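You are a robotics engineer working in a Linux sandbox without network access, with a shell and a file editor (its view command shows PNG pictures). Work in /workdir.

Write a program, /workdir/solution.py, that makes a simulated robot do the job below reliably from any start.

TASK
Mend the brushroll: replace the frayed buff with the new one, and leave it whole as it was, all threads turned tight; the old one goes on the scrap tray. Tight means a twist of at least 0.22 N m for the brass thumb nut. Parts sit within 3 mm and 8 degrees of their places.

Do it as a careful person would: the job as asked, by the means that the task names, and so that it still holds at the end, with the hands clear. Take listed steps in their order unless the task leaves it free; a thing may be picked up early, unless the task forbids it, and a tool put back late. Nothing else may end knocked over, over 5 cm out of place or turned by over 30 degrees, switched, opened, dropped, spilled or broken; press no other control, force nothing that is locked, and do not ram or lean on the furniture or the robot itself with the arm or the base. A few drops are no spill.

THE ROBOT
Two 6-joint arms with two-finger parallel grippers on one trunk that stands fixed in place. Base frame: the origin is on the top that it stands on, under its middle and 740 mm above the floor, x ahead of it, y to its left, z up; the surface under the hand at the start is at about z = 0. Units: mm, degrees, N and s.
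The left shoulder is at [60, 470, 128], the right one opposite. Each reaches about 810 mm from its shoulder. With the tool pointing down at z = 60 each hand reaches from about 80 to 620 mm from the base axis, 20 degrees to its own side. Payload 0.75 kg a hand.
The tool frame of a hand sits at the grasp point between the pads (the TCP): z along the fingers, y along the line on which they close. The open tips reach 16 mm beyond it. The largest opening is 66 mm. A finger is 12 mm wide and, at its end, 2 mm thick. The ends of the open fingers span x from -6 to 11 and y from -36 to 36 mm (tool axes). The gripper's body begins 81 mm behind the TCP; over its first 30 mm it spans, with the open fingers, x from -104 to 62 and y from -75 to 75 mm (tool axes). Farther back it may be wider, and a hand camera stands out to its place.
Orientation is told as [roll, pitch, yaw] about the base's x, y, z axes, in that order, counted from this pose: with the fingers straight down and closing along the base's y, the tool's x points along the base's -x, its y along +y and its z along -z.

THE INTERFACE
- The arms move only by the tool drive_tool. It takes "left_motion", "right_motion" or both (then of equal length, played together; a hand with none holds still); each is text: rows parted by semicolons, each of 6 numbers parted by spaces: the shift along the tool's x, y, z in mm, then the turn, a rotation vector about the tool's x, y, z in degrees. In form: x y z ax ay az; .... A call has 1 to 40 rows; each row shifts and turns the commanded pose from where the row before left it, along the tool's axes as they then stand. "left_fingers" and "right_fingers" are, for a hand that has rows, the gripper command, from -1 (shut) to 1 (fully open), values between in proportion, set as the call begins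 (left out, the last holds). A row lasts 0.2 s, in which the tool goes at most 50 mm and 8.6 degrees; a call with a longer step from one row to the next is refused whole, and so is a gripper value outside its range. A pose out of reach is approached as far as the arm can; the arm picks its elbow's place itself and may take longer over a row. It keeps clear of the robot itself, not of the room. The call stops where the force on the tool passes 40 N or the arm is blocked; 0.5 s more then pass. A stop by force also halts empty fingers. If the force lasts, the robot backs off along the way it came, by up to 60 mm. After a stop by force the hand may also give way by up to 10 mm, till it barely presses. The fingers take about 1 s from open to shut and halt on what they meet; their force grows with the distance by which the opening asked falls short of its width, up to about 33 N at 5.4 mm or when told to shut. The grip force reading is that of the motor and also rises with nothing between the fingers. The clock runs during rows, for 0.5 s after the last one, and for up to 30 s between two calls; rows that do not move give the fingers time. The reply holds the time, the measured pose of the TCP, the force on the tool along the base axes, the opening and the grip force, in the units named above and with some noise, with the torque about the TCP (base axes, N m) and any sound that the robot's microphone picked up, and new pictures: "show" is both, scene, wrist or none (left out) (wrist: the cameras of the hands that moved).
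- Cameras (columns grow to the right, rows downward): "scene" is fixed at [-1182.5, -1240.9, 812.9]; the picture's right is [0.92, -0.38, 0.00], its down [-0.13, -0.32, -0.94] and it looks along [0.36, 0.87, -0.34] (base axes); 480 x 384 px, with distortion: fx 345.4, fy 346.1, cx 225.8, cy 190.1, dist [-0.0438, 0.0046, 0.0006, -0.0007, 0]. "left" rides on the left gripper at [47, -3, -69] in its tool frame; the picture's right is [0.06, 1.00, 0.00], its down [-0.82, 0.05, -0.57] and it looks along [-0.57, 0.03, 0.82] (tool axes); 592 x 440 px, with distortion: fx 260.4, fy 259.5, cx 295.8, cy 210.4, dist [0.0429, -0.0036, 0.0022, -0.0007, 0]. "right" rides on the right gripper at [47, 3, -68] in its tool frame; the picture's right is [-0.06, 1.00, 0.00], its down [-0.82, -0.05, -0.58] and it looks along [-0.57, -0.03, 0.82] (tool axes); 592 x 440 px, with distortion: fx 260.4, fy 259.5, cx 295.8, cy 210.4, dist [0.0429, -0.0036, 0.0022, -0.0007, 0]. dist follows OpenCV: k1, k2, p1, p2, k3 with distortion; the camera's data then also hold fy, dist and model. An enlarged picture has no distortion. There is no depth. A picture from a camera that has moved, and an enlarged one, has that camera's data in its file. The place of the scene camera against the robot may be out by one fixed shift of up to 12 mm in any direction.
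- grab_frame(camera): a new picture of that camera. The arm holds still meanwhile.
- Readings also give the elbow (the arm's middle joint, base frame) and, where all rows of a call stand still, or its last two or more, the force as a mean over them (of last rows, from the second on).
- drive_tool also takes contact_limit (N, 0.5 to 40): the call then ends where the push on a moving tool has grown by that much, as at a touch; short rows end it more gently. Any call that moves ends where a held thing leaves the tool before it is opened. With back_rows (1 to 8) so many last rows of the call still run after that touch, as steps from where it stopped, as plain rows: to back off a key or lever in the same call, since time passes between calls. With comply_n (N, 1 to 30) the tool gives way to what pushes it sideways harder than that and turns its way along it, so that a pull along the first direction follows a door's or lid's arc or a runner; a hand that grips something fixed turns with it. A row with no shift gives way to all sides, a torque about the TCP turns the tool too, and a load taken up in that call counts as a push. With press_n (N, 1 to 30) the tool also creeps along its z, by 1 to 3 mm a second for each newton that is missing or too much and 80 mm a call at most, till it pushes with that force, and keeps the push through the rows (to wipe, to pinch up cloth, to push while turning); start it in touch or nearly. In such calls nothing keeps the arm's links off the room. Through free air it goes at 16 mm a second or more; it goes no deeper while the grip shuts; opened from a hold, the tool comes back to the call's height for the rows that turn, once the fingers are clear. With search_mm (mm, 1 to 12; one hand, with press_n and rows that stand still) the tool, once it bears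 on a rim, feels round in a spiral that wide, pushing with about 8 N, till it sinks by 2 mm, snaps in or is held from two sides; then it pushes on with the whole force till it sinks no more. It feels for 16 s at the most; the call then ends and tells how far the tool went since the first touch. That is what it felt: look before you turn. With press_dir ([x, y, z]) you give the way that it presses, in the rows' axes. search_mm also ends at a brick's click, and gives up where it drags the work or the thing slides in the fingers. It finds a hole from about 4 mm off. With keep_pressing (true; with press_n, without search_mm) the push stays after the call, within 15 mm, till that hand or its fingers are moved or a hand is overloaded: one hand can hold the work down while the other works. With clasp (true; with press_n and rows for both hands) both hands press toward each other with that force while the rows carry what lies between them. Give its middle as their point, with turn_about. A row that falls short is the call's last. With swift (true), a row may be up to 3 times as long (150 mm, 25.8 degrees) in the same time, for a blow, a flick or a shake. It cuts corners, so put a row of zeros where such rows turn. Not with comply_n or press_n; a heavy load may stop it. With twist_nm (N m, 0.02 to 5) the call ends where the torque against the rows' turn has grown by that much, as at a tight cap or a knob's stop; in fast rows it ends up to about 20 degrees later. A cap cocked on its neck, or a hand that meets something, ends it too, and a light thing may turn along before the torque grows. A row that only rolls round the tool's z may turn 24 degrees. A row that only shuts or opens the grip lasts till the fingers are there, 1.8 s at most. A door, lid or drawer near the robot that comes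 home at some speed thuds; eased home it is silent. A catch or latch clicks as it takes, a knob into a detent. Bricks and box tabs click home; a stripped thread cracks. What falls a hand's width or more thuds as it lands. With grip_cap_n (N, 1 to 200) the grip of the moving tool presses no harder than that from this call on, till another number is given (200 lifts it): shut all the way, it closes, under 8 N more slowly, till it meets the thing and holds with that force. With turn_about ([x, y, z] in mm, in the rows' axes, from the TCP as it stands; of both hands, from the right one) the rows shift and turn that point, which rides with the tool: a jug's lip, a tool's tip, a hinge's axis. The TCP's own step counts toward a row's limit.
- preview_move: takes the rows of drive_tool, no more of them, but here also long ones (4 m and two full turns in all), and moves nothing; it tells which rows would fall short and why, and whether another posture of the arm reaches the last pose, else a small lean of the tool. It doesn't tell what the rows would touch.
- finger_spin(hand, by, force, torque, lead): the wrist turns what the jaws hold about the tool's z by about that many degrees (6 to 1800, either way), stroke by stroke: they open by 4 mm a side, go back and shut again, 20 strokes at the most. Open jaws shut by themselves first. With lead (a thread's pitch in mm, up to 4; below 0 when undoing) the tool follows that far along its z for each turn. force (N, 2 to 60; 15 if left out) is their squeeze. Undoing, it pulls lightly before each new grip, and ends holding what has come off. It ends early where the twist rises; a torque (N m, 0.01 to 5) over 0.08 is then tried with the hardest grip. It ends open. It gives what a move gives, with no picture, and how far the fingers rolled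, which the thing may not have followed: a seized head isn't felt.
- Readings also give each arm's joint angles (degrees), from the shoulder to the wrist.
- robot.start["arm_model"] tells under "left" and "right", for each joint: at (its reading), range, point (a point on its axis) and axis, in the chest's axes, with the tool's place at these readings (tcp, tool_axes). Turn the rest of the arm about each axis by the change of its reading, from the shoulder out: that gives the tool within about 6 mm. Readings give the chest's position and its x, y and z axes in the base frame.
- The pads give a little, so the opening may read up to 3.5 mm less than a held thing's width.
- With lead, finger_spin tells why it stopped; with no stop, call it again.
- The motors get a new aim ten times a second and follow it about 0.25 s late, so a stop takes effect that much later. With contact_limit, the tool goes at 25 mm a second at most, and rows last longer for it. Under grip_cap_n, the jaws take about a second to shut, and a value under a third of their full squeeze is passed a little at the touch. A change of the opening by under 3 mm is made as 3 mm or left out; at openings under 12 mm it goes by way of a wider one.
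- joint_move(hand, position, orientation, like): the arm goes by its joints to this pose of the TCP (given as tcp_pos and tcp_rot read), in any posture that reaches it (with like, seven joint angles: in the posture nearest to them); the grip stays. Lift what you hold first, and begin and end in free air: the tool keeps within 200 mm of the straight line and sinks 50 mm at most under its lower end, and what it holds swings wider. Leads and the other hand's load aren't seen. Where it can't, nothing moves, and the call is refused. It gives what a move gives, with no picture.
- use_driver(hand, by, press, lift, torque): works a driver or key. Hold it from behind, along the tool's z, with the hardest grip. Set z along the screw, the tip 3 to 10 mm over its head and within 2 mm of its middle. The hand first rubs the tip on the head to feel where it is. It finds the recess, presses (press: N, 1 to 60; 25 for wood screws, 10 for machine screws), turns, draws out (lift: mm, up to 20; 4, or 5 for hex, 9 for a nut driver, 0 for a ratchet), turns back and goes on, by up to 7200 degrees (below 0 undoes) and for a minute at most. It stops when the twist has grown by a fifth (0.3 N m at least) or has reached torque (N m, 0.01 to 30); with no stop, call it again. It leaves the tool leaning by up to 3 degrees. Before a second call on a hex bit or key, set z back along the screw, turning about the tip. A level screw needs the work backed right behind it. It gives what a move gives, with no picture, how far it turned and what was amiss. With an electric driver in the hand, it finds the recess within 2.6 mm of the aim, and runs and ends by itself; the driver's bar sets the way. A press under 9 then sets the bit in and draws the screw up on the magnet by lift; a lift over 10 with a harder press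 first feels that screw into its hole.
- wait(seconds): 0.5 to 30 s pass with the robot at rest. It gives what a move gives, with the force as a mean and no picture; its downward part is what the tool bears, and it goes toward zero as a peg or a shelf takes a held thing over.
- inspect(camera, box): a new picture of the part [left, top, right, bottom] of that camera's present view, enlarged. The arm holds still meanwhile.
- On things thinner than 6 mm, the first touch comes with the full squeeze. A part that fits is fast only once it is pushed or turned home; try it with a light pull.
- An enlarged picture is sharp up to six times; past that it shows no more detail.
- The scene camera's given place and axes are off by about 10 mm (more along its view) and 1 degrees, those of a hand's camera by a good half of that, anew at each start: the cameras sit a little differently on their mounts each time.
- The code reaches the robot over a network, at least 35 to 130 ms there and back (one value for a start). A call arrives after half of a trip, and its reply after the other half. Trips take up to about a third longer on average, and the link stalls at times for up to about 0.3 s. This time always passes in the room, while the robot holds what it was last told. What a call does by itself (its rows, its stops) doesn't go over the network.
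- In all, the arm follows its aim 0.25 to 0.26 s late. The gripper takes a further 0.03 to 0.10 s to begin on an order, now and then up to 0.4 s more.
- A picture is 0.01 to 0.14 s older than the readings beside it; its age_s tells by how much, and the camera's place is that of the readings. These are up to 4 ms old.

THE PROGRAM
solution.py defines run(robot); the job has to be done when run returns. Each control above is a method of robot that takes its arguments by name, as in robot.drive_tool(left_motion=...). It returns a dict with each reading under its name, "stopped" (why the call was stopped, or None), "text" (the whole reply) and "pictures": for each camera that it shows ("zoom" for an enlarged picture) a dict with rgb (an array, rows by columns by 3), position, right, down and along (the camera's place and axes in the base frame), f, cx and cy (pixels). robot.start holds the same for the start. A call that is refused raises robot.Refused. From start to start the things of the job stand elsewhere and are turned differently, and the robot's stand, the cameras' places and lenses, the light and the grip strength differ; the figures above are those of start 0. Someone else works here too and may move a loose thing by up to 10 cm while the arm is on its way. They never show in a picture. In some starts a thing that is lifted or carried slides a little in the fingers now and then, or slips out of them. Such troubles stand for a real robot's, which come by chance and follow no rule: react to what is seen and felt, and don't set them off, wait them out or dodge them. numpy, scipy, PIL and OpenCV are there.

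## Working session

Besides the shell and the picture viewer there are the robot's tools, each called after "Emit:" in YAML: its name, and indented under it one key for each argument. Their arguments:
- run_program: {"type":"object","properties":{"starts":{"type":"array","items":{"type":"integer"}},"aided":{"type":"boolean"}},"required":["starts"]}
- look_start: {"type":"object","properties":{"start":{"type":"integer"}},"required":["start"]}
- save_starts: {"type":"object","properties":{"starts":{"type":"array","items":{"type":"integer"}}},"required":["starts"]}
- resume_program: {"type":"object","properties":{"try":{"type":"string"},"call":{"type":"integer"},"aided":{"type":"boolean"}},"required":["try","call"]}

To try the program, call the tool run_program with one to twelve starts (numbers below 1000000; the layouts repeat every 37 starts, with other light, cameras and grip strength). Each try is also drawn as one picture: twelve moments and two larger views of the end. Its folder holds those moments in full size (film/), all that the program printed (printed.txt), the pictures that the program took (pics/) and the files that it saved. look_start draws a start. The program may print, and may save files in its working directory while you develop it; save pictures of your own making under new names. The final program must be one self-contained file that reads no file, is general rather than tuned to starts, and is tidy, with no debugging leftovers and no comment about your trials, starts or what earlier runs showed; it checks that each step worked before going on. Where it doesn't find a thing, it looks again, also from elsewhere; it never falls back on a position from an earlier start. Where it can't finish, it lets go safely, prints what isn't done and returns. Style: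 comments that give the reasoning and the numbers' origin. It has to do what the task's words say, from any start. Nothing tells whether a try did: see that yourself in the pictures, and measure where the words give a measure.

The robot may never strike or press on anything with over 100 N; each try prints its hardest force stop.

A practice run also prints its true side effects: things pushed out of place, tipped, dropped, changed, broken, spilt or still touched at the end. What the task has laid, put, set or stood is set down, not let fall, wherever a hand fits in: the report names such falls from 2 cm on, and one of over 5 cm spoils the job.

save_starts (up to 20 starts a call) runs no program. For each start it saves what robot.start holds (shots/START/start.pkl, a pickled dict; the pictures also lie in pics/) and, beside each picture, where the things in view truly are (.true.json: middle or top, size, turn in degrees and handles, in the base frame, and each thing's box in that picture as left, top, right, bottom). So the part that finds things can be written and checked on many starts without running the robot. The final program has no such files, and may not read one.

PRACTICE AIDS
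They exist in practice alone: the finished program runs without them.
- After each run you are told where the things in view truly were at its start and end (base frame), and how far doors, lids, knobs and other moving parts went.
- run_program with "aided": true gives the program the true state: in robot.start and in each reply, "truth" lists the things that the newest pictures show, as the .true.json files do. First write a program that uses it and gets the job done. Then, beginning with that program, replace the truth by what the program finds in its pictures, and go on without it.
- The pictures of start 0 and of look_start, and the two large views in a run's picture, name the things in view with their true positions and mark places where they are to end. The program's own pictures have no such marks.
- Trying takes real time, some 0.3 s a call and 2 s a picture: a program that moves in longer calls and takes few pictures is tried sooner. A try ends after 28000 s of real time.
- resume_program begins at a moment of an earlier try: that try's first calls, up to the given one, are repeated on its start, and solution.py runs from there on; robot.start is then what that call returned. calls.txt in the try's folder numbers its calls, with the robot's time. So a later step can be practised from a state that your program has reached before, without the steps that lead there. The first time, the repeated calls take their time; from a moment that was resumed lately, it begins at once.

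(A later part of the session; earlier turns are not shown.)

```bash
cd /workdir; cat > summ.py <<'E'
import json,pickle,sys,numpy as np
def things(s):
    out={}
    for c in ('scene','left','right'):
        for x in json.load(open(f'shots/{s}/pics/000_{c}.true.json'))['things']:
            out[(x['name'],tuple(x['centre']))]=x
    return list(out.values())
if __name__=='__main__':
  for s in range(37):
    t=things(s)
    g=lambda n:[x for x in t if x['name']==n]
    st=g('brushroll stand')[0]; b=g('buff'); tr=g('scrap tray'); fb=g('frayed buff'); lf=g('brushroll leaflet')
    f=lambda x:(x[0]['centre'],x[0]['tilt'],x[0]['foot_top_z']) if x else None
    print(s,'stand',f([st]),'buff',f(b),'d=%.0f'%np.hypot(b[0]['centre'][0]-st['centre'][0],b[0]['centre'][1]-st['centre'][1]) if b else '','tray',tr[0]['centre'][:2],'fr',fb[0]['centre'][2] if fb else None,'leaf',lf[0]['centre'][:2] if lf else None)
  names={}
  for s in range(37):
    for x in things(s): names.setdefault(x['name'],[]).append(x['centre']+x['size'])
  for n,v in names.items():
    v=np.array(v); print(n,len(v),v.min(0)[:3],v.max(0)[:3],v[0,3:])
E
python3 summ.py | tr -d "'" | sed 's/\.0//g' 
```

```text
0 stand ([241, 79, 65], 0, [0, 130]) buff ([254, 142, 11], 1, [1, 20]) d=64 tray [300, -162] fr 76 leaf [511, 105]
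1 stand ([234, -7, 65], 0, [0, 130]) buff ([295, 172, 9], 0, [0, 18]) d=189 tray [278, -200] fr 76 leaf [553, 175]
2 stand ([341, 73, 66], 1, [0, 131]) buff ([285, 77, 11], 6, [-1, 24]) d=56 tray [320, -180] fr 77 leaf [570, 125]
3 stand ([171, -43, 65], 0, [0, 130]) buff ([218, 105, 9], 0, [0, 18]) d=155 tray [207, -242] fr 76 leaf None
4 stand ([193, -90, 65], 0, [0, 130]) buff ([159, 35, 9], 0, [0, 18]) d=130 tray [367, -98] fr 76 leaf None
5 stand ([155, 127, 65], 0, [0, 130]) buff ([248, 161, 9], 0, [0, 18]) d=99 tray [230, -74] fr None leaf [541, 206]
6 stand ([296, 63, 65], 0, [0, 130]) buff ([382, 188, 9], 0, [0, 18]) d=152 tray [220, -285] fr 76 leaf [532, 173]
7 stand ([298, -69, 65], 0, [0, 130]) buff ([360, 33, 9], 0, [0, 18]) d=119 tray [76, -182] fr 76 leaf [539, 49]
8 stand ([261, 62, 65], 0, [0, 130]) buff ([170, 107, 9], 0, [0, 18]) d=102 tray [242, -286] fr 76 leaf [522, 124]
9 stand ([215, 5, 66], 1, [0, 132]) buff ([221, 84, 11], 5, [-1, 23]) d=79 tray [314, -220] fr 77 leaf [508, 136]
10 stand ([213, 170, 65], 0, [0, 130]) buff ([350, 143, 9], 0, [0, 18]) d=140 tray [202, -94] fr None leaf [523, 107]
11 stand ([249, 141, 66], 1, [0, 133]) buff None  tray [188, -167] fr None leaf [533, 101]
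12 stand ([220, 49, 65], 0, [0, 130]) buff ([152, 276, 27], 90, [-3, 57]) d=237 tray [222, -227] fr 76 leaf [516, 67]
13 stand ([184, -38, 65], 0, [0, 130]) buff ([192, 118, 9], 0, [0, 18]) d=156 tray [356, 113] fr 76 leaf [563, 123]
14 stand ([199, -19, 65], 0, [0, 130]) buff ([330, 357, 43], 88, [5, 80]) d=398 tray [345, -274] fr 76 leaf [526, 30]
15 stand ([266, 76, 65], 0, [0, 130]) buff ([282, 196, 9], 0, [0, 18]) d=121 tray [211, -130] fr 76 leaf [505, 137]
16 stand ([210, -32, 65], 0, [0, 130]) buff ([221, 132, 9], 0, [0, 18]) d=164 tray [346, -268] fr 76 leaf [505, 76]
17 stand ([165, -13, 65], 0, [0, 130]) buff ([254, 62, 9], 0, [0, 18]) d=116 tray [256, -266] fr 76 leaf [541, 96]
18 stand ([312, -8, 65], 0, [0, 130]) buff ([232, 113, 9], 0, [0, 18]) d=145 tray [220, -248] fr 76 leaf [505, 70]
19 stand ([246, 60, 65], 0, [0, 130]) buff ([341, 218, 9], 0, [0, 18]) d=184 tray [185, -244] fr 76 leaf [545, 180]
20 stand ([194, -34, 65], 0, [0, 130]) buff ([202, 27, 10], 1, [1, 20]) d=62 tray [303, -287] fr 76 leaf [549, 108]
21 stand ([285, -109, 65], 0, [0, 130]) buff ([311, 24, 9], 0, [0, 18]) d=136 tray [276, -346] fr 76 leaf None
22 stand ([251, 100, 67], 2, [-1, 134]) buff None  tray [240, -256] fr 78 leaf [506, 110]
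23 stand ([244, 73, 67], 1, [0, 133]) buff ([238, 149, 11], 5, [-1, 23]) d=76 tray [242, -175] fr 78 leaf [532, 124]
24 stand ([268, 149, 65], 0, [0, 130]) buff ([267, 219, 11], 3, [0, 21]) d=70 tray [357, -235] fr 76 leaf [533, 169]
25 stand ([188, -37, 65], 0, [0, 130]) buff ([226, 80, 9], 0, [0, 18]) d=123 tray [86, -196] fr 76 leaf [542, 24]
26 stand ([321, 9, 66], 1, [0, 131]) buff None  tray [216, -197] fr 77 leaf [554, 185]
27 stand ([316, 57, 65], 0, [0, 130]) buff ([357, 116, 11], 1, [1, 20]) d=72 tray [274, -142] fr 76 leaf [576, 101]
28 stand ([236, -24, 65], 0, [0, 130]) buff ([194, 81, 9], 0, [0, 18]) d=113 tray [147, -217] fr 76 leaf [505, 89]
29 stand ([270, -20, 65], 0, [0, 130]) buff ([343, 752, 27], 90, [-10, 64]) d=775 tray [229, -213] fr 76 leaf [527, 181]
30 stand ([226, 92, 67], 2, [-1, 135]) buff ([236, 54, 12], 7, [-1, 25]) d=39 tray [142, -122] fr 79 leaf [513, 48]
31 stand ([209, 78, 66], 1, [-1, 134]) buff None  tray [303, -195] fr 78 leaf [528, 95]
32 stand ([186, 164, 67], 2, [-1, 135]) buff None  tray [206, -116] fr 78 leaf [488, 133]
33 stand ([257, -94, 65], 0, [0, 130]) buff ([183, 65, 9], 0, [0, 18]) d=175 tray [231, -299] fr 76 leaf None
34 stand ([247, -23, 65], 0, [0, 130]) buff ([253, 97, 9], 0, [0, 18]) d=120 tray [281, -246] fr 76 leaf [530, 190]
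35 stand ([188, -56, 74], 8, [-5, 153]) buff ([228, 22, 10], 3, [0, 21]) d=88 tray [392, -379] fr None leaf None
36 stand ([231, -37, 65], 0, [0, 130]) buff ([385, 73, 9], 0, [0, 18]) d=189 tray [240, -269] fr 76 leaf [567, 92]Traceback (most recent call last):
  File "/workdir/summ.py", line 17, in <module>
    for x in things(s): names.setdefault(x['name'],[]).append(x['centre']+x['size'])
                                                                          ~^^^^^^^^
KeyError: 'size'
```

Emit:
look_start:
  start: 12

```text
clock: 0.0
left_tcp_pos: [267.4, 111.1, 281.3]
left_tcp_rot: [1.1, 0.6, -0.3]
left_wrist_force: [0.5, 0.7, 0.3]
left_torque: [0.0, 0.01, 0.04]
left_width: 65.9
left_gripper_force: 0.0
left_joint angles: [60.0, 13.6, 0.0, 61.8, 0.0, 105.9, 59.7]
left_elbow: [124.0, 359.2, 406.0]
right_tcp_pos: [325.3, -135.3, 258.6]
right_tcp_rot: [-1.0, 0.9, 0.4]
right_wrist_force: [-0.2, 0.2, 0.2]
right_torque: [-0.04, 0.01, -0.01]
right_width: 65.9
right_gripper_force: 0.0
right_joint angles: [51.6, 15.5, 0.0, 63.6, 0.1, 102.4, 51.1]
right_elbow: [145.1, -362.1, 401.0]
chest position: [-0.0, -0.1, 128.1]
chest axes: [[1.0, 0.0, 0.0], [0.0, 1.0, 0.0], [0.0, 0.0, 1.0]]
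pictures: runs/003_start12/pics/000_scene.png, runs/003_start12/pics/000_right.png, runs/003_start12/pics/000_left.png
```

View /workdir/runs/003_start12/pics/000_left.png

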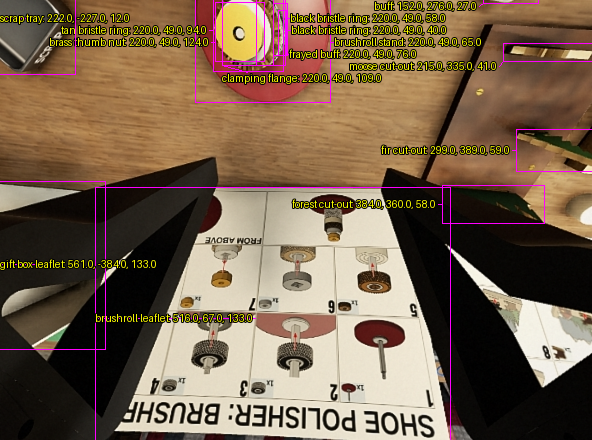

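```bash
cd /workdir; cat > mont.py <<'E'
import pickle,sys,numpy as np,cv2
ss=[int(a) for a in sys.argv[2:]]
rows=[]
for s in ss:
    d=pickle.load(open(f'shots/{s}/start.pkl','rb'))['pictures']
    sc=cv2.resize(d['scene']['rgb'],(550,440))
    r=np.hstack([d['right']['rgb'],d['left']['rgb'],sc]).copy()
    cv2.putText(r,str(s),(5,30),0,1,(255,0,0),2)
    rows.append(r)
cv2.imwrite(sys.argv[1],np.vstack(rows)[:,:,::-1])
E
python3 mont.py m1.png 2 22 26; python3 mont.py m2.png 30 31 35; grep -h -o '{"name": "[^"]*"[^{]*' shots/*/pics/*.true.json | grep -v size | sort | uniq | head
```

```text
{"name": "green gift box right front ear", "centre": [651.0, -146.0, 2.0], "handles": [[657.0, -124.0, 2.0]], "moves": "turns", "axis": [0.99, -0.11, 0.0], "pivot": [647.0, -175.0, 2.0], "now": -0.0, "shut_open": [90.0, 0.0], "box": [257, 258, 292, 279]}, 
{"name": "green gift box right front ear", "centre": [651.0, -146.0, 2.0], "handles": [[657.0, -124.0, 2.0]], "moves": "turns", "axis": [0.99, -0.11, 0.0], "pivot": [647.0, -175.0, 2.0], "now": -0.0, "shut_open": [90.0, 0.0]}, 
{"name": "green gift box right front ear", "centre": [663.0, -225.0, 2.0], "handles": [[670.0, -203.0, 2.0]], "moves": "turns", "axis": [1.0, -0.09, 0.0], "pivot": [660.0, -254.0, 2.0], "now": -0.0, "shut_open": [90.0, 0.0], "box": [369, 254, 386, 264]}]}
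{"name": "green gift box right front ear", "centre": [663.0, -225.0, 2.0], "handles": [[670.0, -203.0, 2.0]], "moves": "turns", "axis": [1.0, -0.09, 0.0], "pivot": [660.0, -254.0, 2.0], "now": -0.0, "shut_open": [90.0, 0.0]}]}
{"name": "green gift box right front ear", "centre": [670.0, -89.0, 2.0], "handles": [[675.0, -67.0, 2.0]], "moves": "turns", "axis": [1.0, -0.03, 0.0], "pivot": [669.0, -118.0, 2.0], "now": -0.0, "shut_open": [90.0, 0.0], "box": [199, 279, 225, 295]}, 
{"name": "green gift box right front ear", "centre": [670.0, -89.0, 2.0], "handles": [[675.0, -67.0, 2.0]], "moves": "turns", "axis": [1.0, -0.03, 0.0], "pivot": [669.0, -118.0, 2.0], "now": -0.0, "shut_open": [90.0, 0.0], "box": [397, 276, 414, 289]}, 
{"name": "green gift box right front ear", "centre": [670.0, -89.0, 2.0], "handles": [[675.0, -67.0, 2.0]], "moves": "turns", "axis": [1.0, -0.03, 0.0], "pivot": [669.0, -118.0, 2.0], "now": -0.0, "shut_open": [90.0, 0.0]}, 
{"name": "green gift box right front ear", "centre": [676.0, -65.0, 2.0], "handles": [[680.0, -42.0, 2.0]], "moves": "turns", "axis": [1.0, 0.01, 0.0], "pivot": [675.0, -94.0, 2.0], "now": -0.0, "shut_open": [90.0, 0.0], "box": [415, 270, 429, 278]}]}
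{"name": "green gift box right front ear", "centre": [676.0, -65.0, 2.0], "handles": [[680.0, -42.0, 2.0]], "moves": "turns", "axis": [1.0, 0.01, 0.0], "pivot": [675.0, -94.0, 2.0], "now": -0.0, "shut_open": [90.0, 0.0]}]}
{"name": "green gift box right front ear", "centre": [682.0, -80.0, 2.0], "handles": [[686.0, -57.0, 2.0]], "moves": "turns", "axis": [1.0, 0.0, 0.0], "pivot": [681.0, -109.0, 2.0], "now": -0.0, "shut_open": [90.0, 0.0], "box": [303, 284, 323, 301]}]}
```

View /workdir/m1.png

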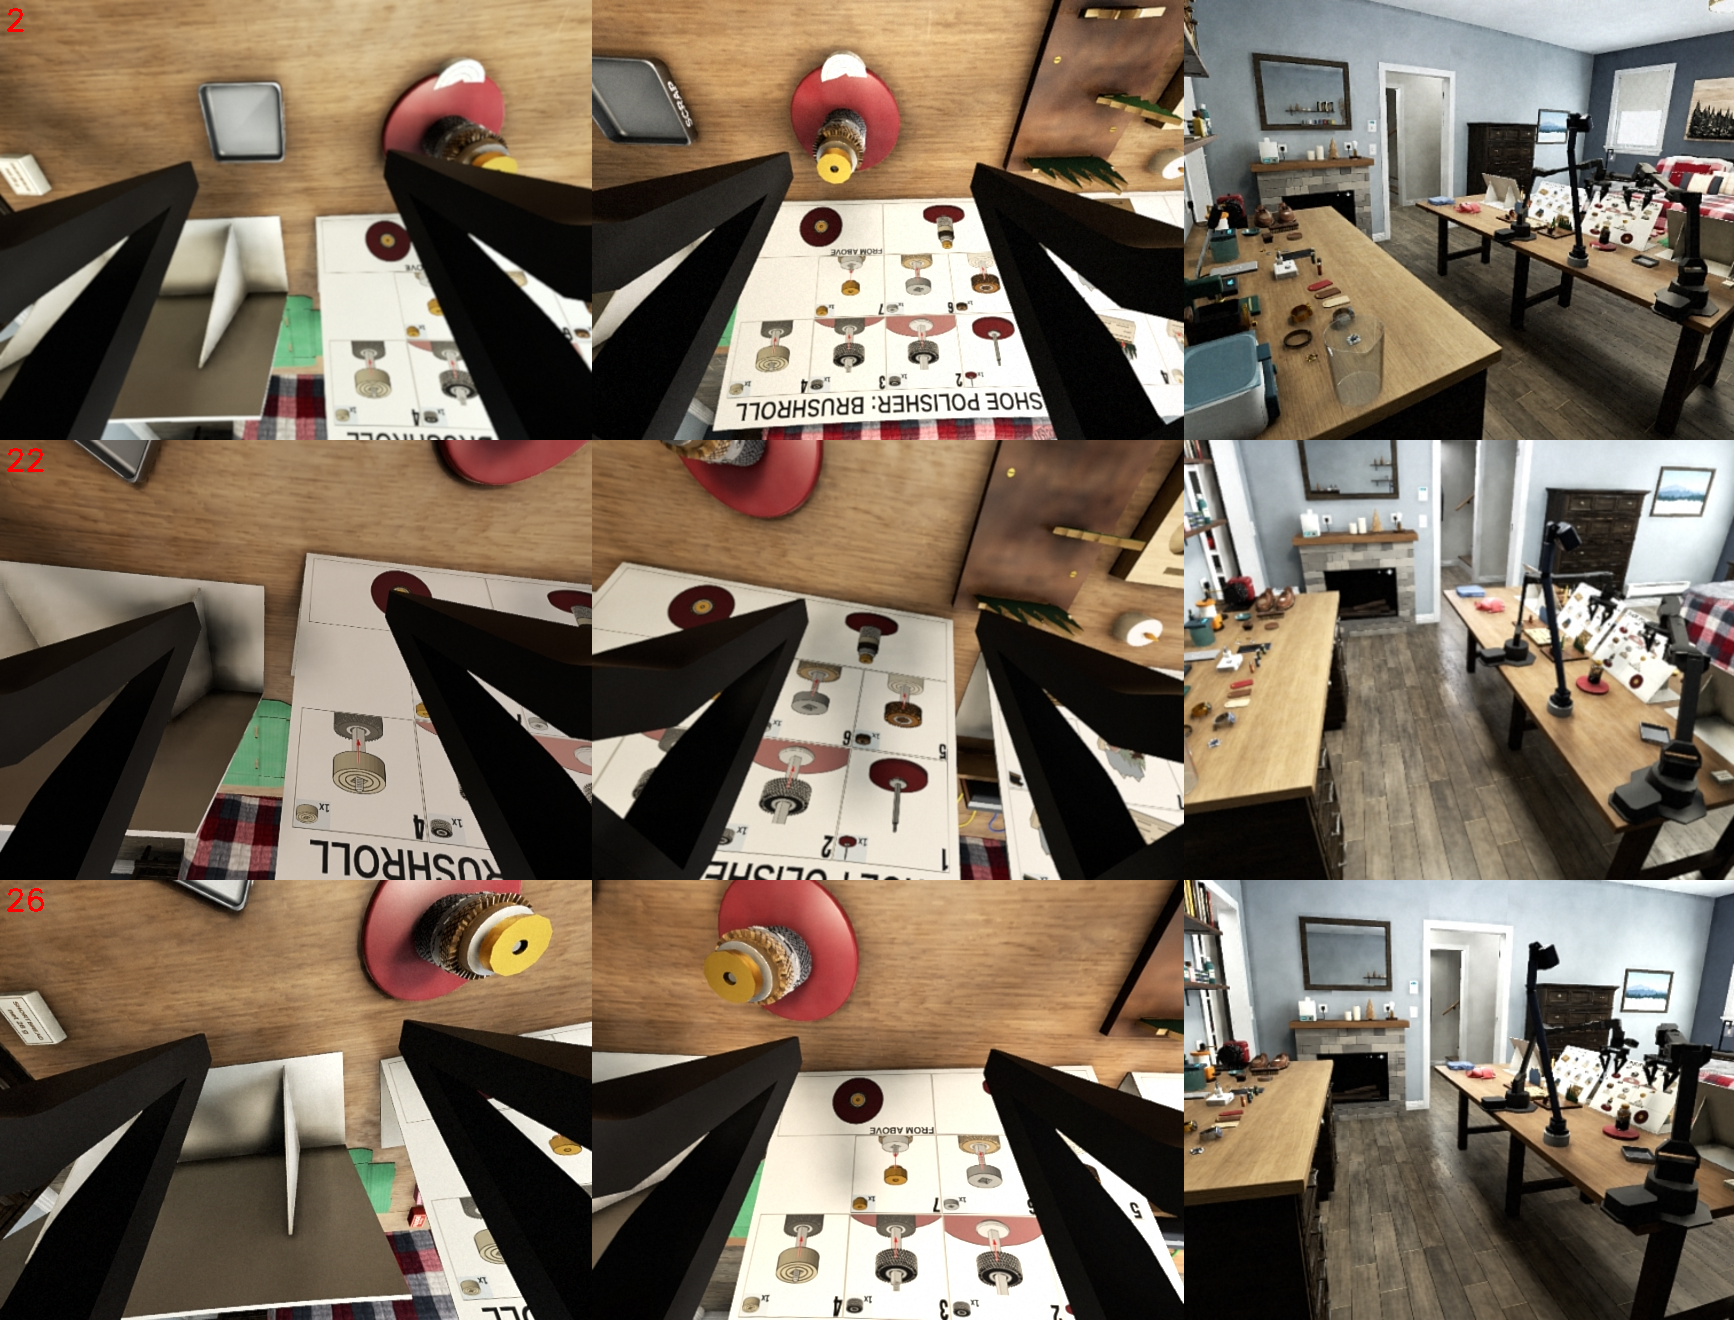

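View /workdir/m2.png

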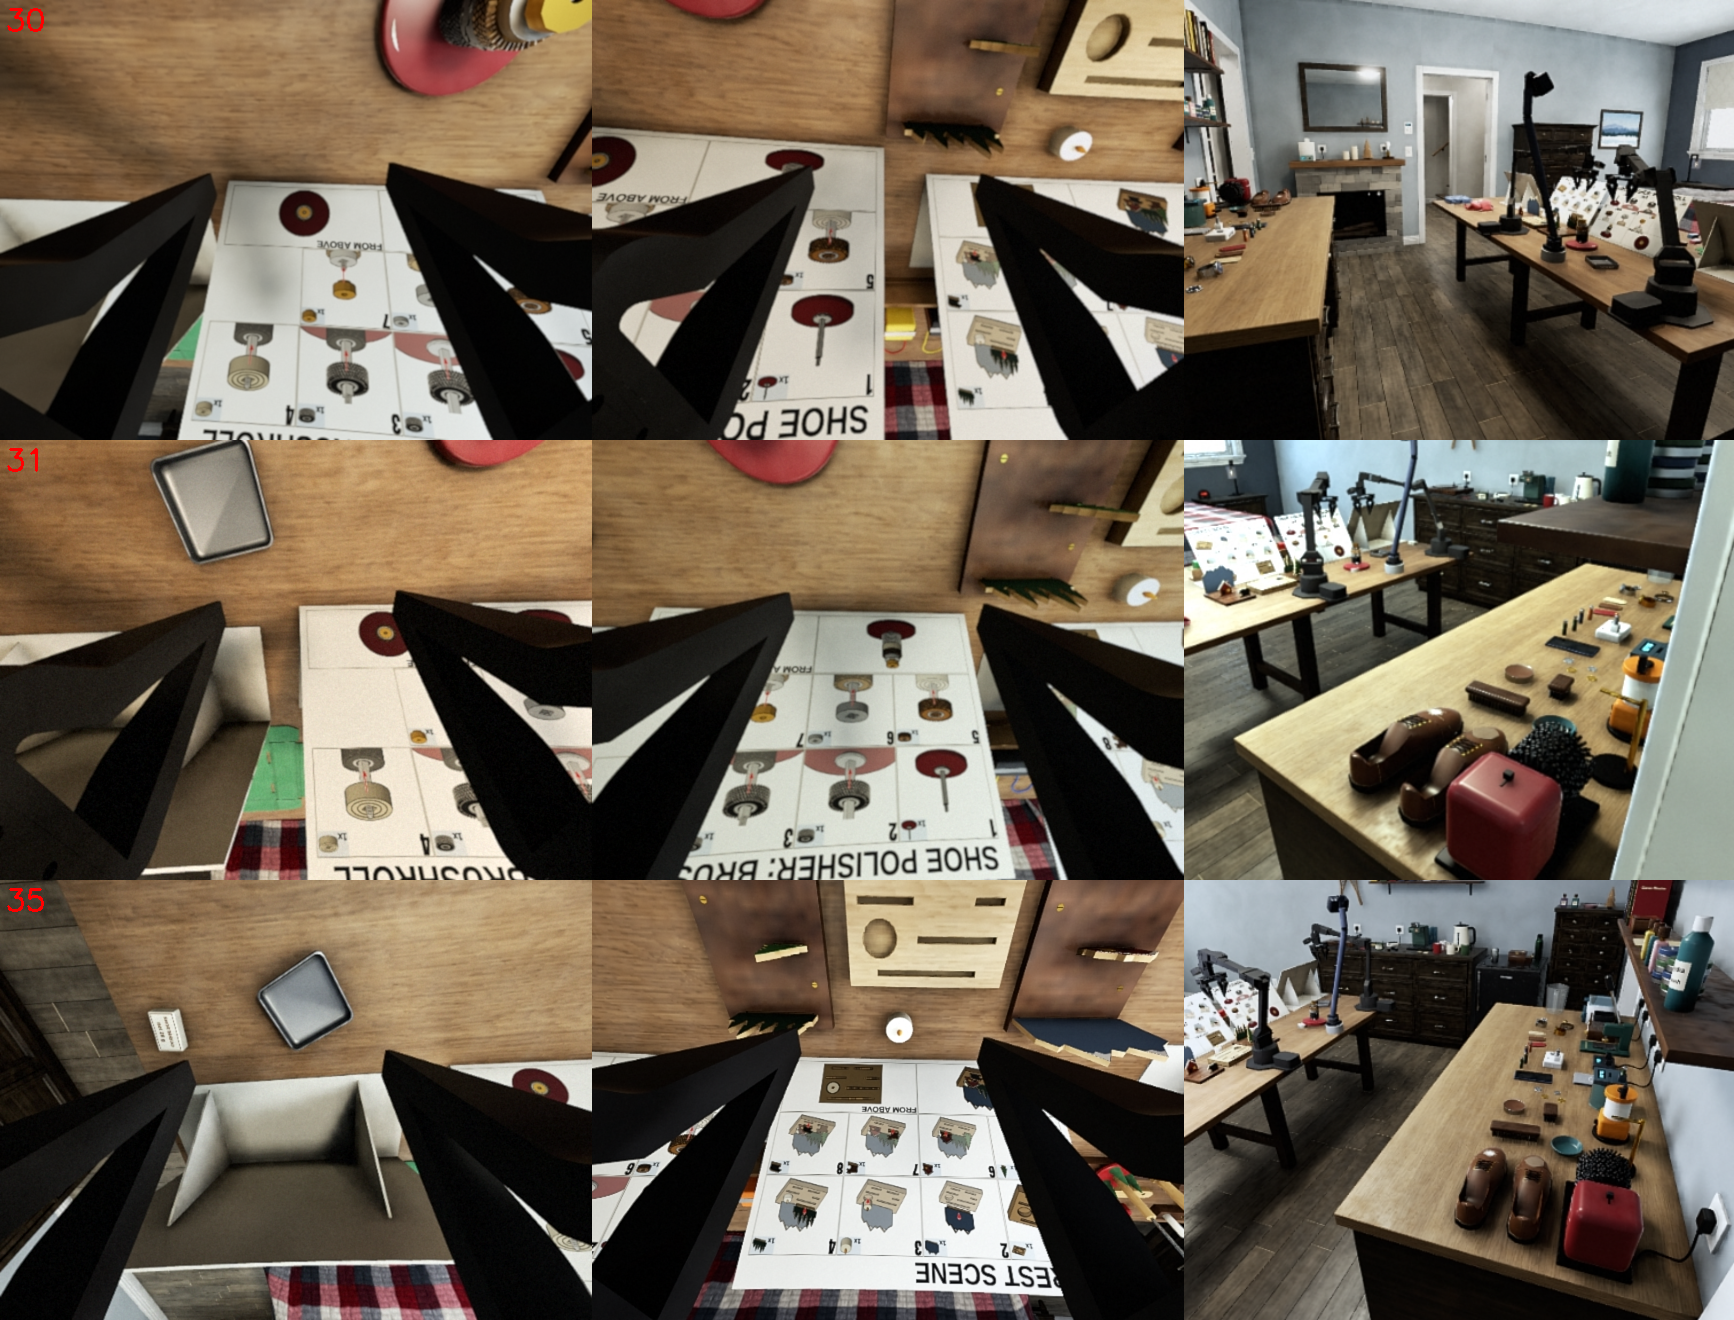

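```bash
cd /workdir; cat > lib0.py <<'E'
import numpy as np, cv2, pickle, json, time
from scipy.spatial.transform import Rotation as Rot
np.set_printoptions(precision=2, suppress=True, linewidth=160)
R0=np.diag([-1.,1,-1])
def rpy2R(r): return Rot.from_euler('xyz',r,degrees=True).as_matrix()@R0
def R2rpy(R): return Rot.from_matrix(R@R0).as_euler('xyz',degrees=True)
class Bot:
    def __init__(s,robot):
        s.r=robot; s.last=robot.start; s.n=0; s.truth={}
        s.upd(robot.start)
    def upd(s,r):
        if 'left_tcp_pos' in r: s.last=r
        for t in r.get('truth',[]) or []:
            s.truth[t['name']]=t
        return r
    def pose(s,h): return np.array(s.last[h+'_tcp_pos']),rpy2R(s.last[h+'_tcp_rot'])
    def rows(s,h,p,R,step=40,astep=8):
        p0,Ra=s.pose(h)
        rv=Rot.from_matrix(Ra.T@R).as_rotvec()
        n=int(max(1,np.ceil(np.linalg.norm(p-p0)/step),np.ceil(np.degrees(np.linalg.norm(rv))/astep)))
        out=[];Rc=Ra
        for i in range(n):
            d=Rc.T@(p-p0)/n
            out.append(list(d)+list(np.degrees(rv)/n)); Rc=Rc@Rot.from_rotvec(rv/n).as_matrix()
        return out
    def drive(s,h,rows,fingers=None,**kw):
        kw[h+'_motion']='; '.join(' '.join('%.3f'%v for v in r) for r in rows)
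        if fingers is not None: kw[h+'_fingers']=fingers
        r=s.upd(s.r.drive_tool(**kw)); s.show(h,r); return r
    def show(s,h,r):
        print('  t=%.1f'%r['clock'],h,r[h+'_tcp_pos'],r[h+'_tcp_rot'],'F',r[h+'_wrist_force'],'T',r[h+'_torque'],'w',r[h+'_width'],r[h+'_gripper_force'],r['stopped'])
    def go(s,h,p,rpy,fingers=None,step=40,**kw):
        print('go',h,np.array(p,float),np.array(rpy,float))
        return s.drive(h,s.rows(h,np.array(p,float),rpy2R(rpy),step),fingers,**kw)
    def pic(s,cam):
        r=s.upd(s.r.grab_frame(camera=cam)); return r['pictures'][cam]
    def zoom(s,cam,box):
        r=s.upd(s.r.inspect(camera=cam,box=[int(b) for b in box])); return r['pictures']['zoom']
def proj(p,X):
    X=np.atleast_2d(X)-p['position']
    x=X@p['right']/(X@p['along']); y=X@p['down']/(X@p['along'])
    if p.get('dist') is not None:
        k1,k2,p1,p2,k3=p['dist']; r2=x*x+y*y; f=1+k1*r2+k2*r2*r2
        x,y=x*f+2*p1*x*y+p2*(r2+2*x*x),y*f+p1*(r2+2*y*y)+2*p2*x*y
    return np.c_[p['f']*x+p['cx'],p.get('fy',p['f'])*y+p['cy']]
E
cat > e1.py <<'E'
def run(robot):
    b=Bot(robot)
    print(type(robot.start.get('truth')), str(robot.start.get('truth'))[:600])
    print([m for m in dir(robot) if not m.startswith('_')])
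    S=np.array(b.truth['brushroll stand']['centre'])
    print(S)
    b.go('left',[300,330,280],[0,0,0])
    b.go('right',[S[0]-20,S[1],260],[0,0,0])
    for i in range(2): b.drive('right',[[0]*6])
    p=b.pic('right')
    z=b.zoom('right',[170,200,420,440])
    print({k:(v if k!='rgb' else v.shape) for k,v in z.items()})
    print(b.r.grab_frame(camera='right')['text'])
    b.go('right',[S[0]-60,S[1],190],[0,0,0])
    p=b.pic('right')
    u=proj(p,[S[0],S[1],100])[0]
    z=b.zoom('right',[u[0]-90,max(0,u[1]-110),u[0]+90,u[1]+70])
    b.go('right',[S[0]-100,S[1],190],[0,-20,0])
    b.go('right',[S[0]-20,S[1]-100,120],[0,-20,80])
    p=b.pic('right')
    u=proj(p,[S[0],S[1],80])[0]
    z=b.zoom('right',[u[0]-100,max(0,u[1]-100),u[0]+100,u[1]+100])
E
cat lib0.py e1.py > solution.py
```

```text
(no output)
```

Emit:
run_program:
  starts: [1]
  aided: true

```text
start 1: the program ran to its end; ended at 11 s after 14 calls; force stops 0; side effects: none; picture: runs/004_start1/film.png
truly, at the start (base frame, mm): brushroll stand middle [234.0, -7.0, 65.0], turned -106.0 degrees; black bristle ring middle [234.0, -7.0, 40.0], turned -106.0 degrees; black bristle ring middle [234.0, -7.0, 58.0], turned -106.0 degrees; buff middle [295.0, 172.0, 9.0], turned -69.0 degrees; tan bristle ring middle [234.0, -7.0, 94.0], turned -106.0 degrees; clamping flange middle [234.0, -7.0, 109.0], turned -106.0 degrees; brass thumb nut middle [234.0, -7.0, 124.0], turned -106.0 degrees; frayed buff middle [234.0, -7.0, 76.0], turned -106.0 degrees; scrap tray middle [278.0, -200.0, 12.0], turned -36.0 degrees; brushroll leaflet middle [553.0, 175.0, 133.0], turned -93.0 degrees; gift box leaflet middle [556.0, -318.0, 133.0], turned 89.0 degrees; shortbread middle [356.0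, -470.0, 10.0], turned -6.0 degrees; moose cut-out middle [229.0, 410.0, 41.0], turned -91.0 degrees; forest cut-out middle [400.0, 430.0, 58.0], turned -91.0 degrees; fir cut-out middle [315.0, 461.0, 59.0], turned -91.0 degrees
truly, at the end (base frame, mm): brushroll stand middle [234.0, -7.0, 65.0], turned -106.0 degrees; black bristle ring middle [234.0, -7.0, 40.0], turned -106.0 degrees; black bristle ring middle [234.0, -7.0, 58.0], turned -106.0 degrees; buff middle [295.0, 172.0, 9.0], turned -69.0 degrees; tan bristle ring middle [234.0, -7.0, 94.0], turned -106.0 degrees; clamping flange middle [234.0, -7.0, 109.0], turned -106.0 degrees; brass thumb nut middle [234.0, -7.0, 124.0], turned -106.0 degrees; frayed buff middle [234.0, -7.0, 76.0], turned -106.0 degrees; scrap tray middle [278.0, -200.0, 12.0], turned -36.0 degrees; moose cut-out middle [229.0, 410.0, 41.0], turned -91.0 degrees; fir cut-out middle [315.0, 461.0, 59.0], turned -91.0 degrees; forest cut-out middle [400.0, 430.0, 58.0], turned -91.0 degrees; brushroll leaflet middle [553.0, 175.0, 133.0], turned -93.0 degrees; shortbread middle [356.0, -470.0, 10.0], turned -6.0 degrees; flameless candle middle [418.0, 599.0, 23.0], turned -91.0 degrees; gift box leaflet middle [556.0, -318.0, 133.0], turned 89.0 degrees
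<class 'list'> [{'name': 'brushroll stand', 'centre': [234.0, -7.0, 65.0], 'size': [144.0, 144.0, 130.0], 'yaw': -106.0, 'tilt': 0, 'foot_top_z': [0.0, 130.0]}, {'name': 'black bristle ring', 'centre': [234.0, -7.0, 40.0], 'size': [53.0, 53.0, 18.0], 'yaw': -106.0, 'tilt': 0, 'foot_top_z': [31.0, 49.0]}, {'name': 'black bristle ring', 'centre': [234.0, -7.0, 58.0], 'size': [53.0, 53.0, 18.0], 'yaw': -106.0, 'tilt': 0, 'foot_top_z': [49.0, 67.0]}, {'name': 'buff', 'centre': [295.0, 172.0, 9.0], 'size': [53.0, 53.0, 18.0], 'yaw': -69.0, 'tilt': 0, 'foot_top_z': [0.0, 18.0]}, {'name': 'tan bristle ring', 'centr
['Refused', 'start']
[234.  -7.  65.]
go left [300. 330. 280.] [0. 0. 0.]
  t=2.0 left [302.4, 329.4, 281.6] [-0.5, -0.1, 0.2] F [2.0, -2.1, 1.6] T [-0.06, -0.01, 0.05] w 66.0 0.0 None
go right [214.  -7. 260.] [0. 0. 0.]
  t=3.7 right [215.1, -8.7, 258.5] [-0.3, -0.1, 0.4] F [-3.2, -5.8, -3.3] T [0.04, -0.01, 0.03] w 66.0 0.0 None
  t=4.5 right [215.4, -8.0, 258.8] [-0.2, -0.2, 0.3] F [-2.6, -7.1, -4.1] T [0.07, 0.04, 0.04] w 66.0 0.0 None
  t=5.3 right [215.4, -8.0, 258.8] [-0.2, -0.2, 0.3] F [-2.2, -6.2, -3.1] T [0.05, 0.03, 0.11] w 66.0 0.1 None
{'position': array([167. ,  -4.4, 328.5]), 'right': array([ 0.05,  1.  , -0.  ]), 'down': array([ 0.81, -0.04,  0.58]), 'along': array([ 0.58, -0.03, -0.82]), 'f': 496.1, 'cx': 297.1, 'cy': 19.9, 'age_s': 0.025, 'rgb': (444, 592, 3)}
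taken
go right [174.  -7. 190.] [0. 0. 0.]
  t=6.8 right [175.6, -5.3, 182.3] [-0.8, -0.1, -0.1] F [1.9, 5.4, 1.1] T [-0.03, 0.0, 0.01] w 66.0 0.1 None
go right [134.  -7. 190.] [  0. -20.   0.]
  t=8.1 right [131.6, -4.6, 190.0] [0.0, -19.7, 0.3] F [0.3, 5.3, 0.9] T [-0.07, 0.03, 0.05] w 66.0 0.1 None
go right [ 214. -107.  120.] [  0. -20.  80.]
  t=10.7 right [212.8, -107.4, 124.3] [-0.3, -20.6, 79.5] F [-0.6, 3.6, -0.7] T [-0.03, 0.02, -0.04] w 66.0 0.1 None
```

```bash
cd /workdir; ls -R runs/004_start1 | head -60; cat runs/004_start1/calls.txt | cut -c1-200; cat > m.py <<'E'
import sys,cv2,numpy as np
# m.py out cols scale files...
out,cols,sc=sys.argv[1],int(sys.argv[2]),float(sys.argv[3])
ims=[]
for f in sys.argv[4:]:
    i=cv2.imread(f); i=cv2.resize(i,None,fx=sc,fy=sc,interpolation=cv2.INTER_AREA if sc<1 else cv2.INTER_CUBIC)
    cv2.putText(i,'/'.join(f.split('/')[-3::2])[-30:],(3,14),0,.45,(0,255,0),1); ims.append(i)
H=max(i.shape[0] for i in ims);W=max(i.shape[1] for i in ims)
R=-(-len(ims)//cols); M=np.zeros((R*H,cols*W,3),np.uint8)
for k,i in enumerate(ims): M[k//cols*H:k//cols*H+i.shape[0],k%cols*W:k%cols*W+i.shape[1]]=i
cv2.imwrite(out,M)
E
python3 m.py m1.png 3 1 $(ls runs/004_start1/pics/*.png | grep -v 000_)
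```

```text
runs/004_start1:
calls.txt
film
film.png
pics
printed.txt
solution.py

runs/004_start1/film:
00_0s.png
01_0s.png
02_5s.png
03_5s.png
04_5s.png
05_5s.png
06_11s.png
07_11s.png
08_11s.png
09_11s.png
10_11s.png
11_11s.png

runs/004_start1/pics:
000_left.json
000_left.png
000_right.json
000_right.png
000_scene.json
000_scene.png
006_right.json
006_right.png
007_zoom.json
007_zoom.png
008_right.json
008_right.png
010_right.json
010_right.png
011_zoom.json
011_zoom.png
015_right.json
015_right.png
016_zoom.json
016_zoom.png
1 2.0 s drive_tool
2 3.7 s drive_tool
3 4.5 s drive_tool
4 5.3 s drive_tool
5 5.4 s grab_frame
6 5.5 s inspect
7 5.6 s grab_frame
8 6.8 s drive_tool
9 6.8 s grab_frame
10 6.9 s inspect
11 8.1 s drive_tool
12 10.7 s drive_tool
13 10.8 s grab_frame
14 10.9 s inspect
```

View /workdir/m1.png

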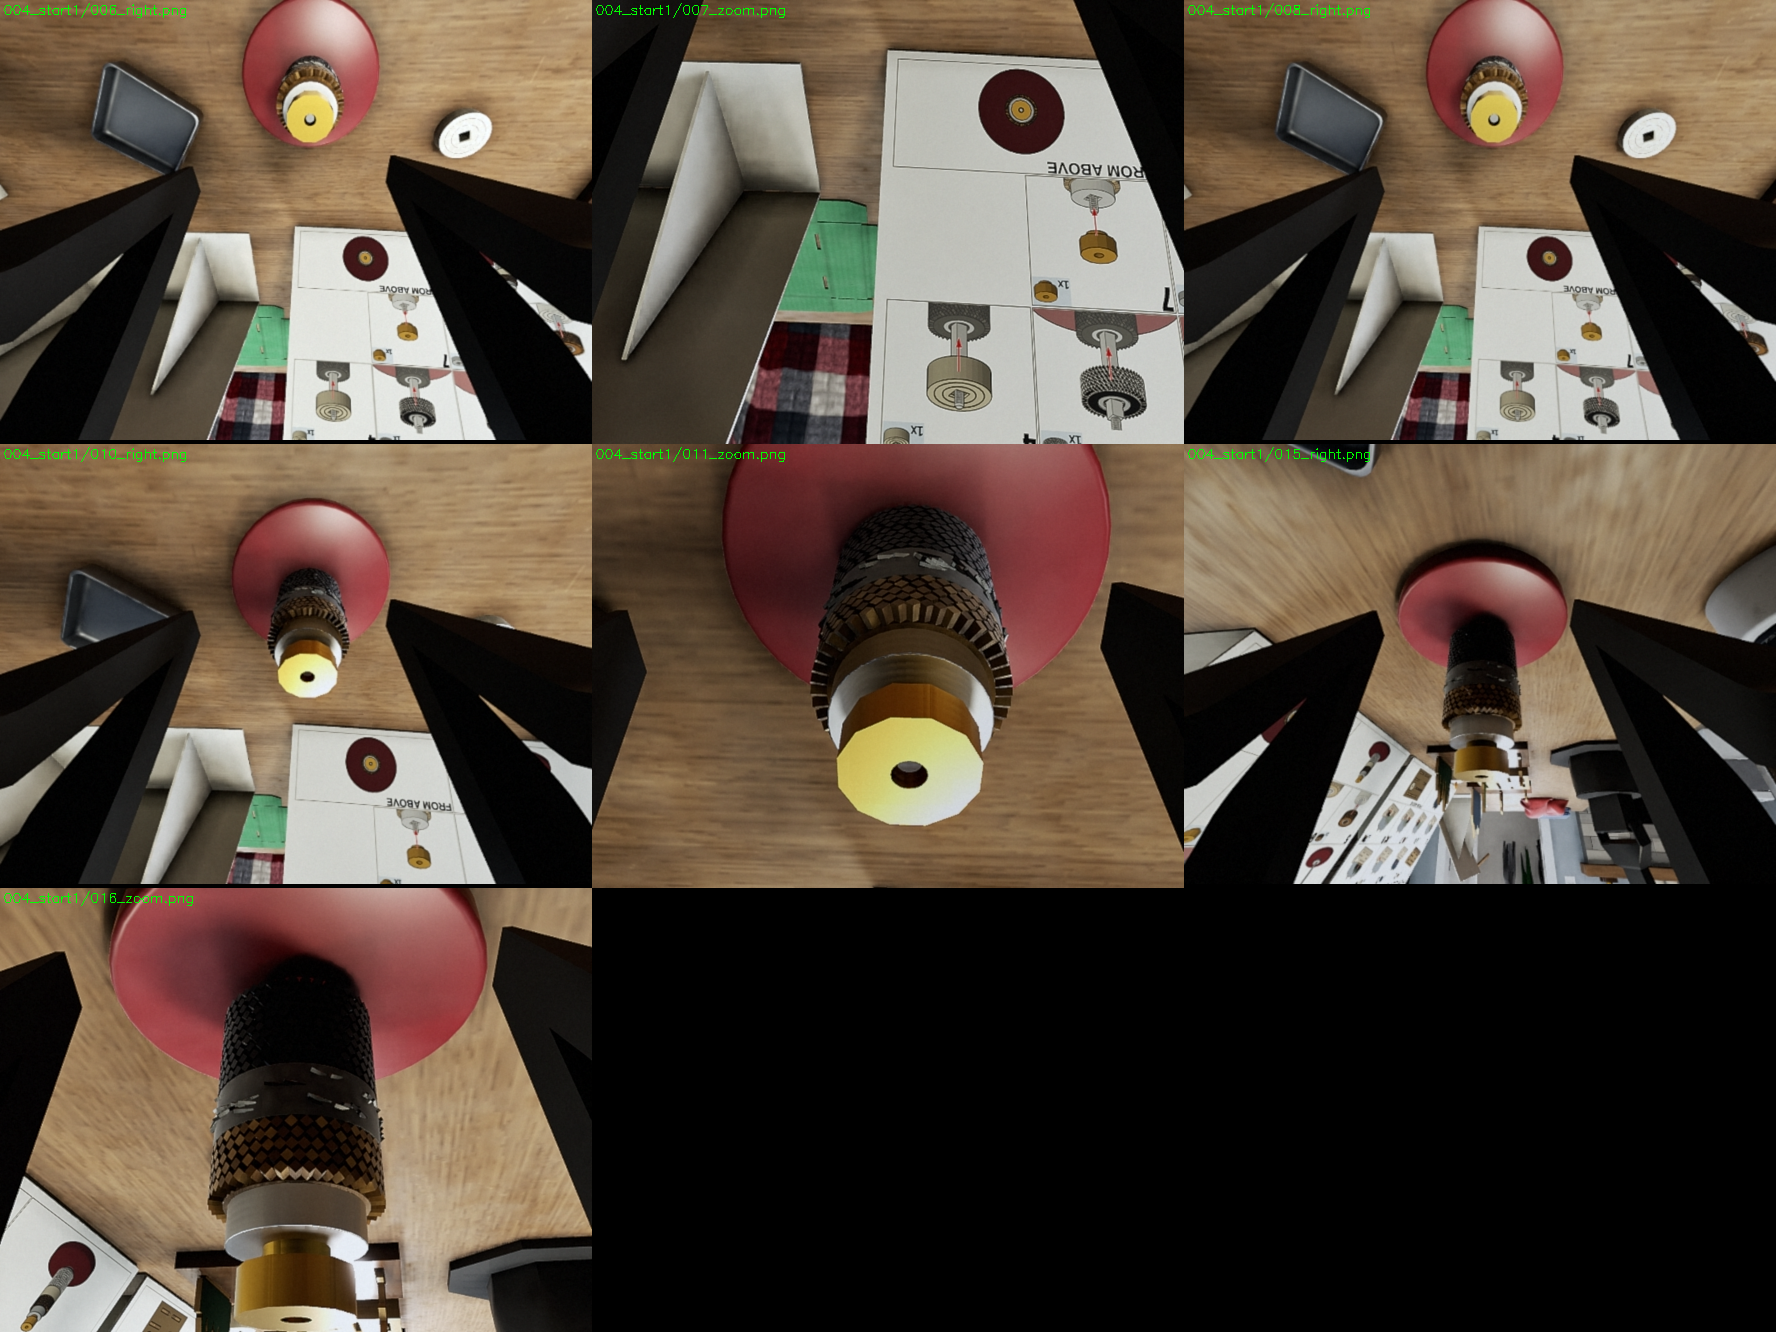

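```bash
cd /workdir; cat > dv.py <<'E'
import numpy as np, cv2, json, glob, os
from lib0 import *
def load(f):
    p=json.load(open(f.replace('.png','.json')))
    for k in ('position','right','down','along'): p[k]=np.array(p[k])
    p['rgb']=cv2.imread(f)[:,:,::-1].copy(); return p
E
cat > a1.py <<'E'
from dv import *
for n in ('006_right','010_right','011_zoom','015_right'):
    p=load(f'runs/004_start1/pics/{n}.png')
    hsv=cv2.cvtColor(p['rgb'],cv2.COLOR_RGB2HSV)
    m=((hsv[...,0]>20)&(hsv[...,0]<35)&(hsv[...,1]>70)&(hsv[...,2]>190)).astype(np.uint8)
    k,l,st,c=cv2.connectedComponentsWithStats(m); i=1+np.argmax(st[1:,4])
    print(n,p['position'],c[i],st[i],proj(p,[234,-7,134]), proj(p,[295,172,18]), proj(p,[234,-7,12]))
E
python3 a1.py; cat runs/004_start1/pics/011_zoom.json
```

```text
006_right [167.   -4.4 328.5] [309.98 116.88] [ 287   91   47   51 1691] [[298.29 134.46]] [[447.48 143.05]] [[297.92  97.85]]
010_right [127.5  -0.8 251.8] [296.91 225.38] [278 210  55  41 965] [[299.18 242.12]] [[472.32 205.53]] [[299.6  158.89]]
011_zoom [127.5  -0.9 251.8] [299.72 314.83] [ 245  274  134  102 7219] [[296.45 353.11]] [[716.57 261.96]] [[297.28 146.97]]
{"position": [127.5, -0.9, 251.8], "right": [0.0618, 0.998, -0.0136], "down": [0.8159, -0.0427, 0.5766], "along": [0.5749, -0.0467, -0.8169], "f": 643.2, "cx": 287.9, "cy": 274.7, "age_s": 0.028}Traceback (most recent call last):
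  File "/workdir/a1.py", line 6, in <module>
    k,l,st,c=cv2.connectedComponentsWithStats(m); i=1+np.argmax(st[1:,4])
                                                      ~~~~~~~~~^^^^^^^^^^
    return _wrapfunc(a, 'argmax', axis=axis, out=out, **kwds)
    return bound(*args, **kwds)
ValueError: attempt to get argmax of an empty sequence
```

```bash
cd /workdir; cat > e2.py <<'E'
def run(robot):
    b=Bot(robot)
    S=np.array(b.truth['brushroll stand']['centre'])
    b.go('left',[280,400,300],[0,0,0])
    data=[]
    P=[([-20,0,260],[0,0,0]),([-60,0,190],[0,0,0]),([-30,0,190],[0,0,0]),([0,0,190],[0,0,0]),([-30,0,190],[0,0,0]),([-30,-30,190],[0,0,0]),([-30,0,190],[0,0,0]),([-30,30,190],[0,0,0]),([-30,0,190],[0,0,0]),
       ([-30,0,220],[0,0,0]),([-30,0,190],[0,0,0]),([-30,0,170],[0,0,0]),([-30,0,190],[0,0,0]),
       ([-25,-15,190],[0,0,30]),([-15,-25,190],[0,0,60]),([0,-30,190],[0,0,90]),([15,-25,190],[0,0,120]),([0,-30,190],[0,0,90]),([-15,-25,190],[0,0,60]),([-25,-15,190],[0,0,30]),([-30,0,190],[0,0,0]),([-25,15,190],[0,0,-30]),([-15,25,190],[0,0,-60]),
       ([-30,0,190],[0,0,0]),([-30,0,190],[6,0,0]),([-30,0,190],[0,0,0]),([-30,0,190],[-6,0,0]),([-30,0,190],[0,0,0]),([-30,0,190],[0,6,0]),([-30,0,190],[0,0,0]),([-30,0,190],[0,-6,0]),([-30,0,190],[0,0,0]),
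       ([-60,-100,190],[0,0,45]),([-60,-120,80],[0,0,45]),([20,-120,80],[0,0,90]),([20,-120,150],[0,0,90])]
    for d,r in P:
        b.go('right',[S[0]+d[0],S[1]+d[1],d[2]],r)
        b.upd(robot.wait(seconds=0.5))
        p=b.pic('right')
        data.append(dict(pic=p,q=b.last['right_joint angles'],pos=b.last['right_tcp_pos'],rot=b.last['right_tcp_rot'],cmd=(d,r)))
    pickle.dump(dict(data=data,model=robot.start['arm_model'],truth=b.truth),open('data.pkl','wb'))
E
cat lib0.py e2.py > solution.py
```

```text
(no output)
```

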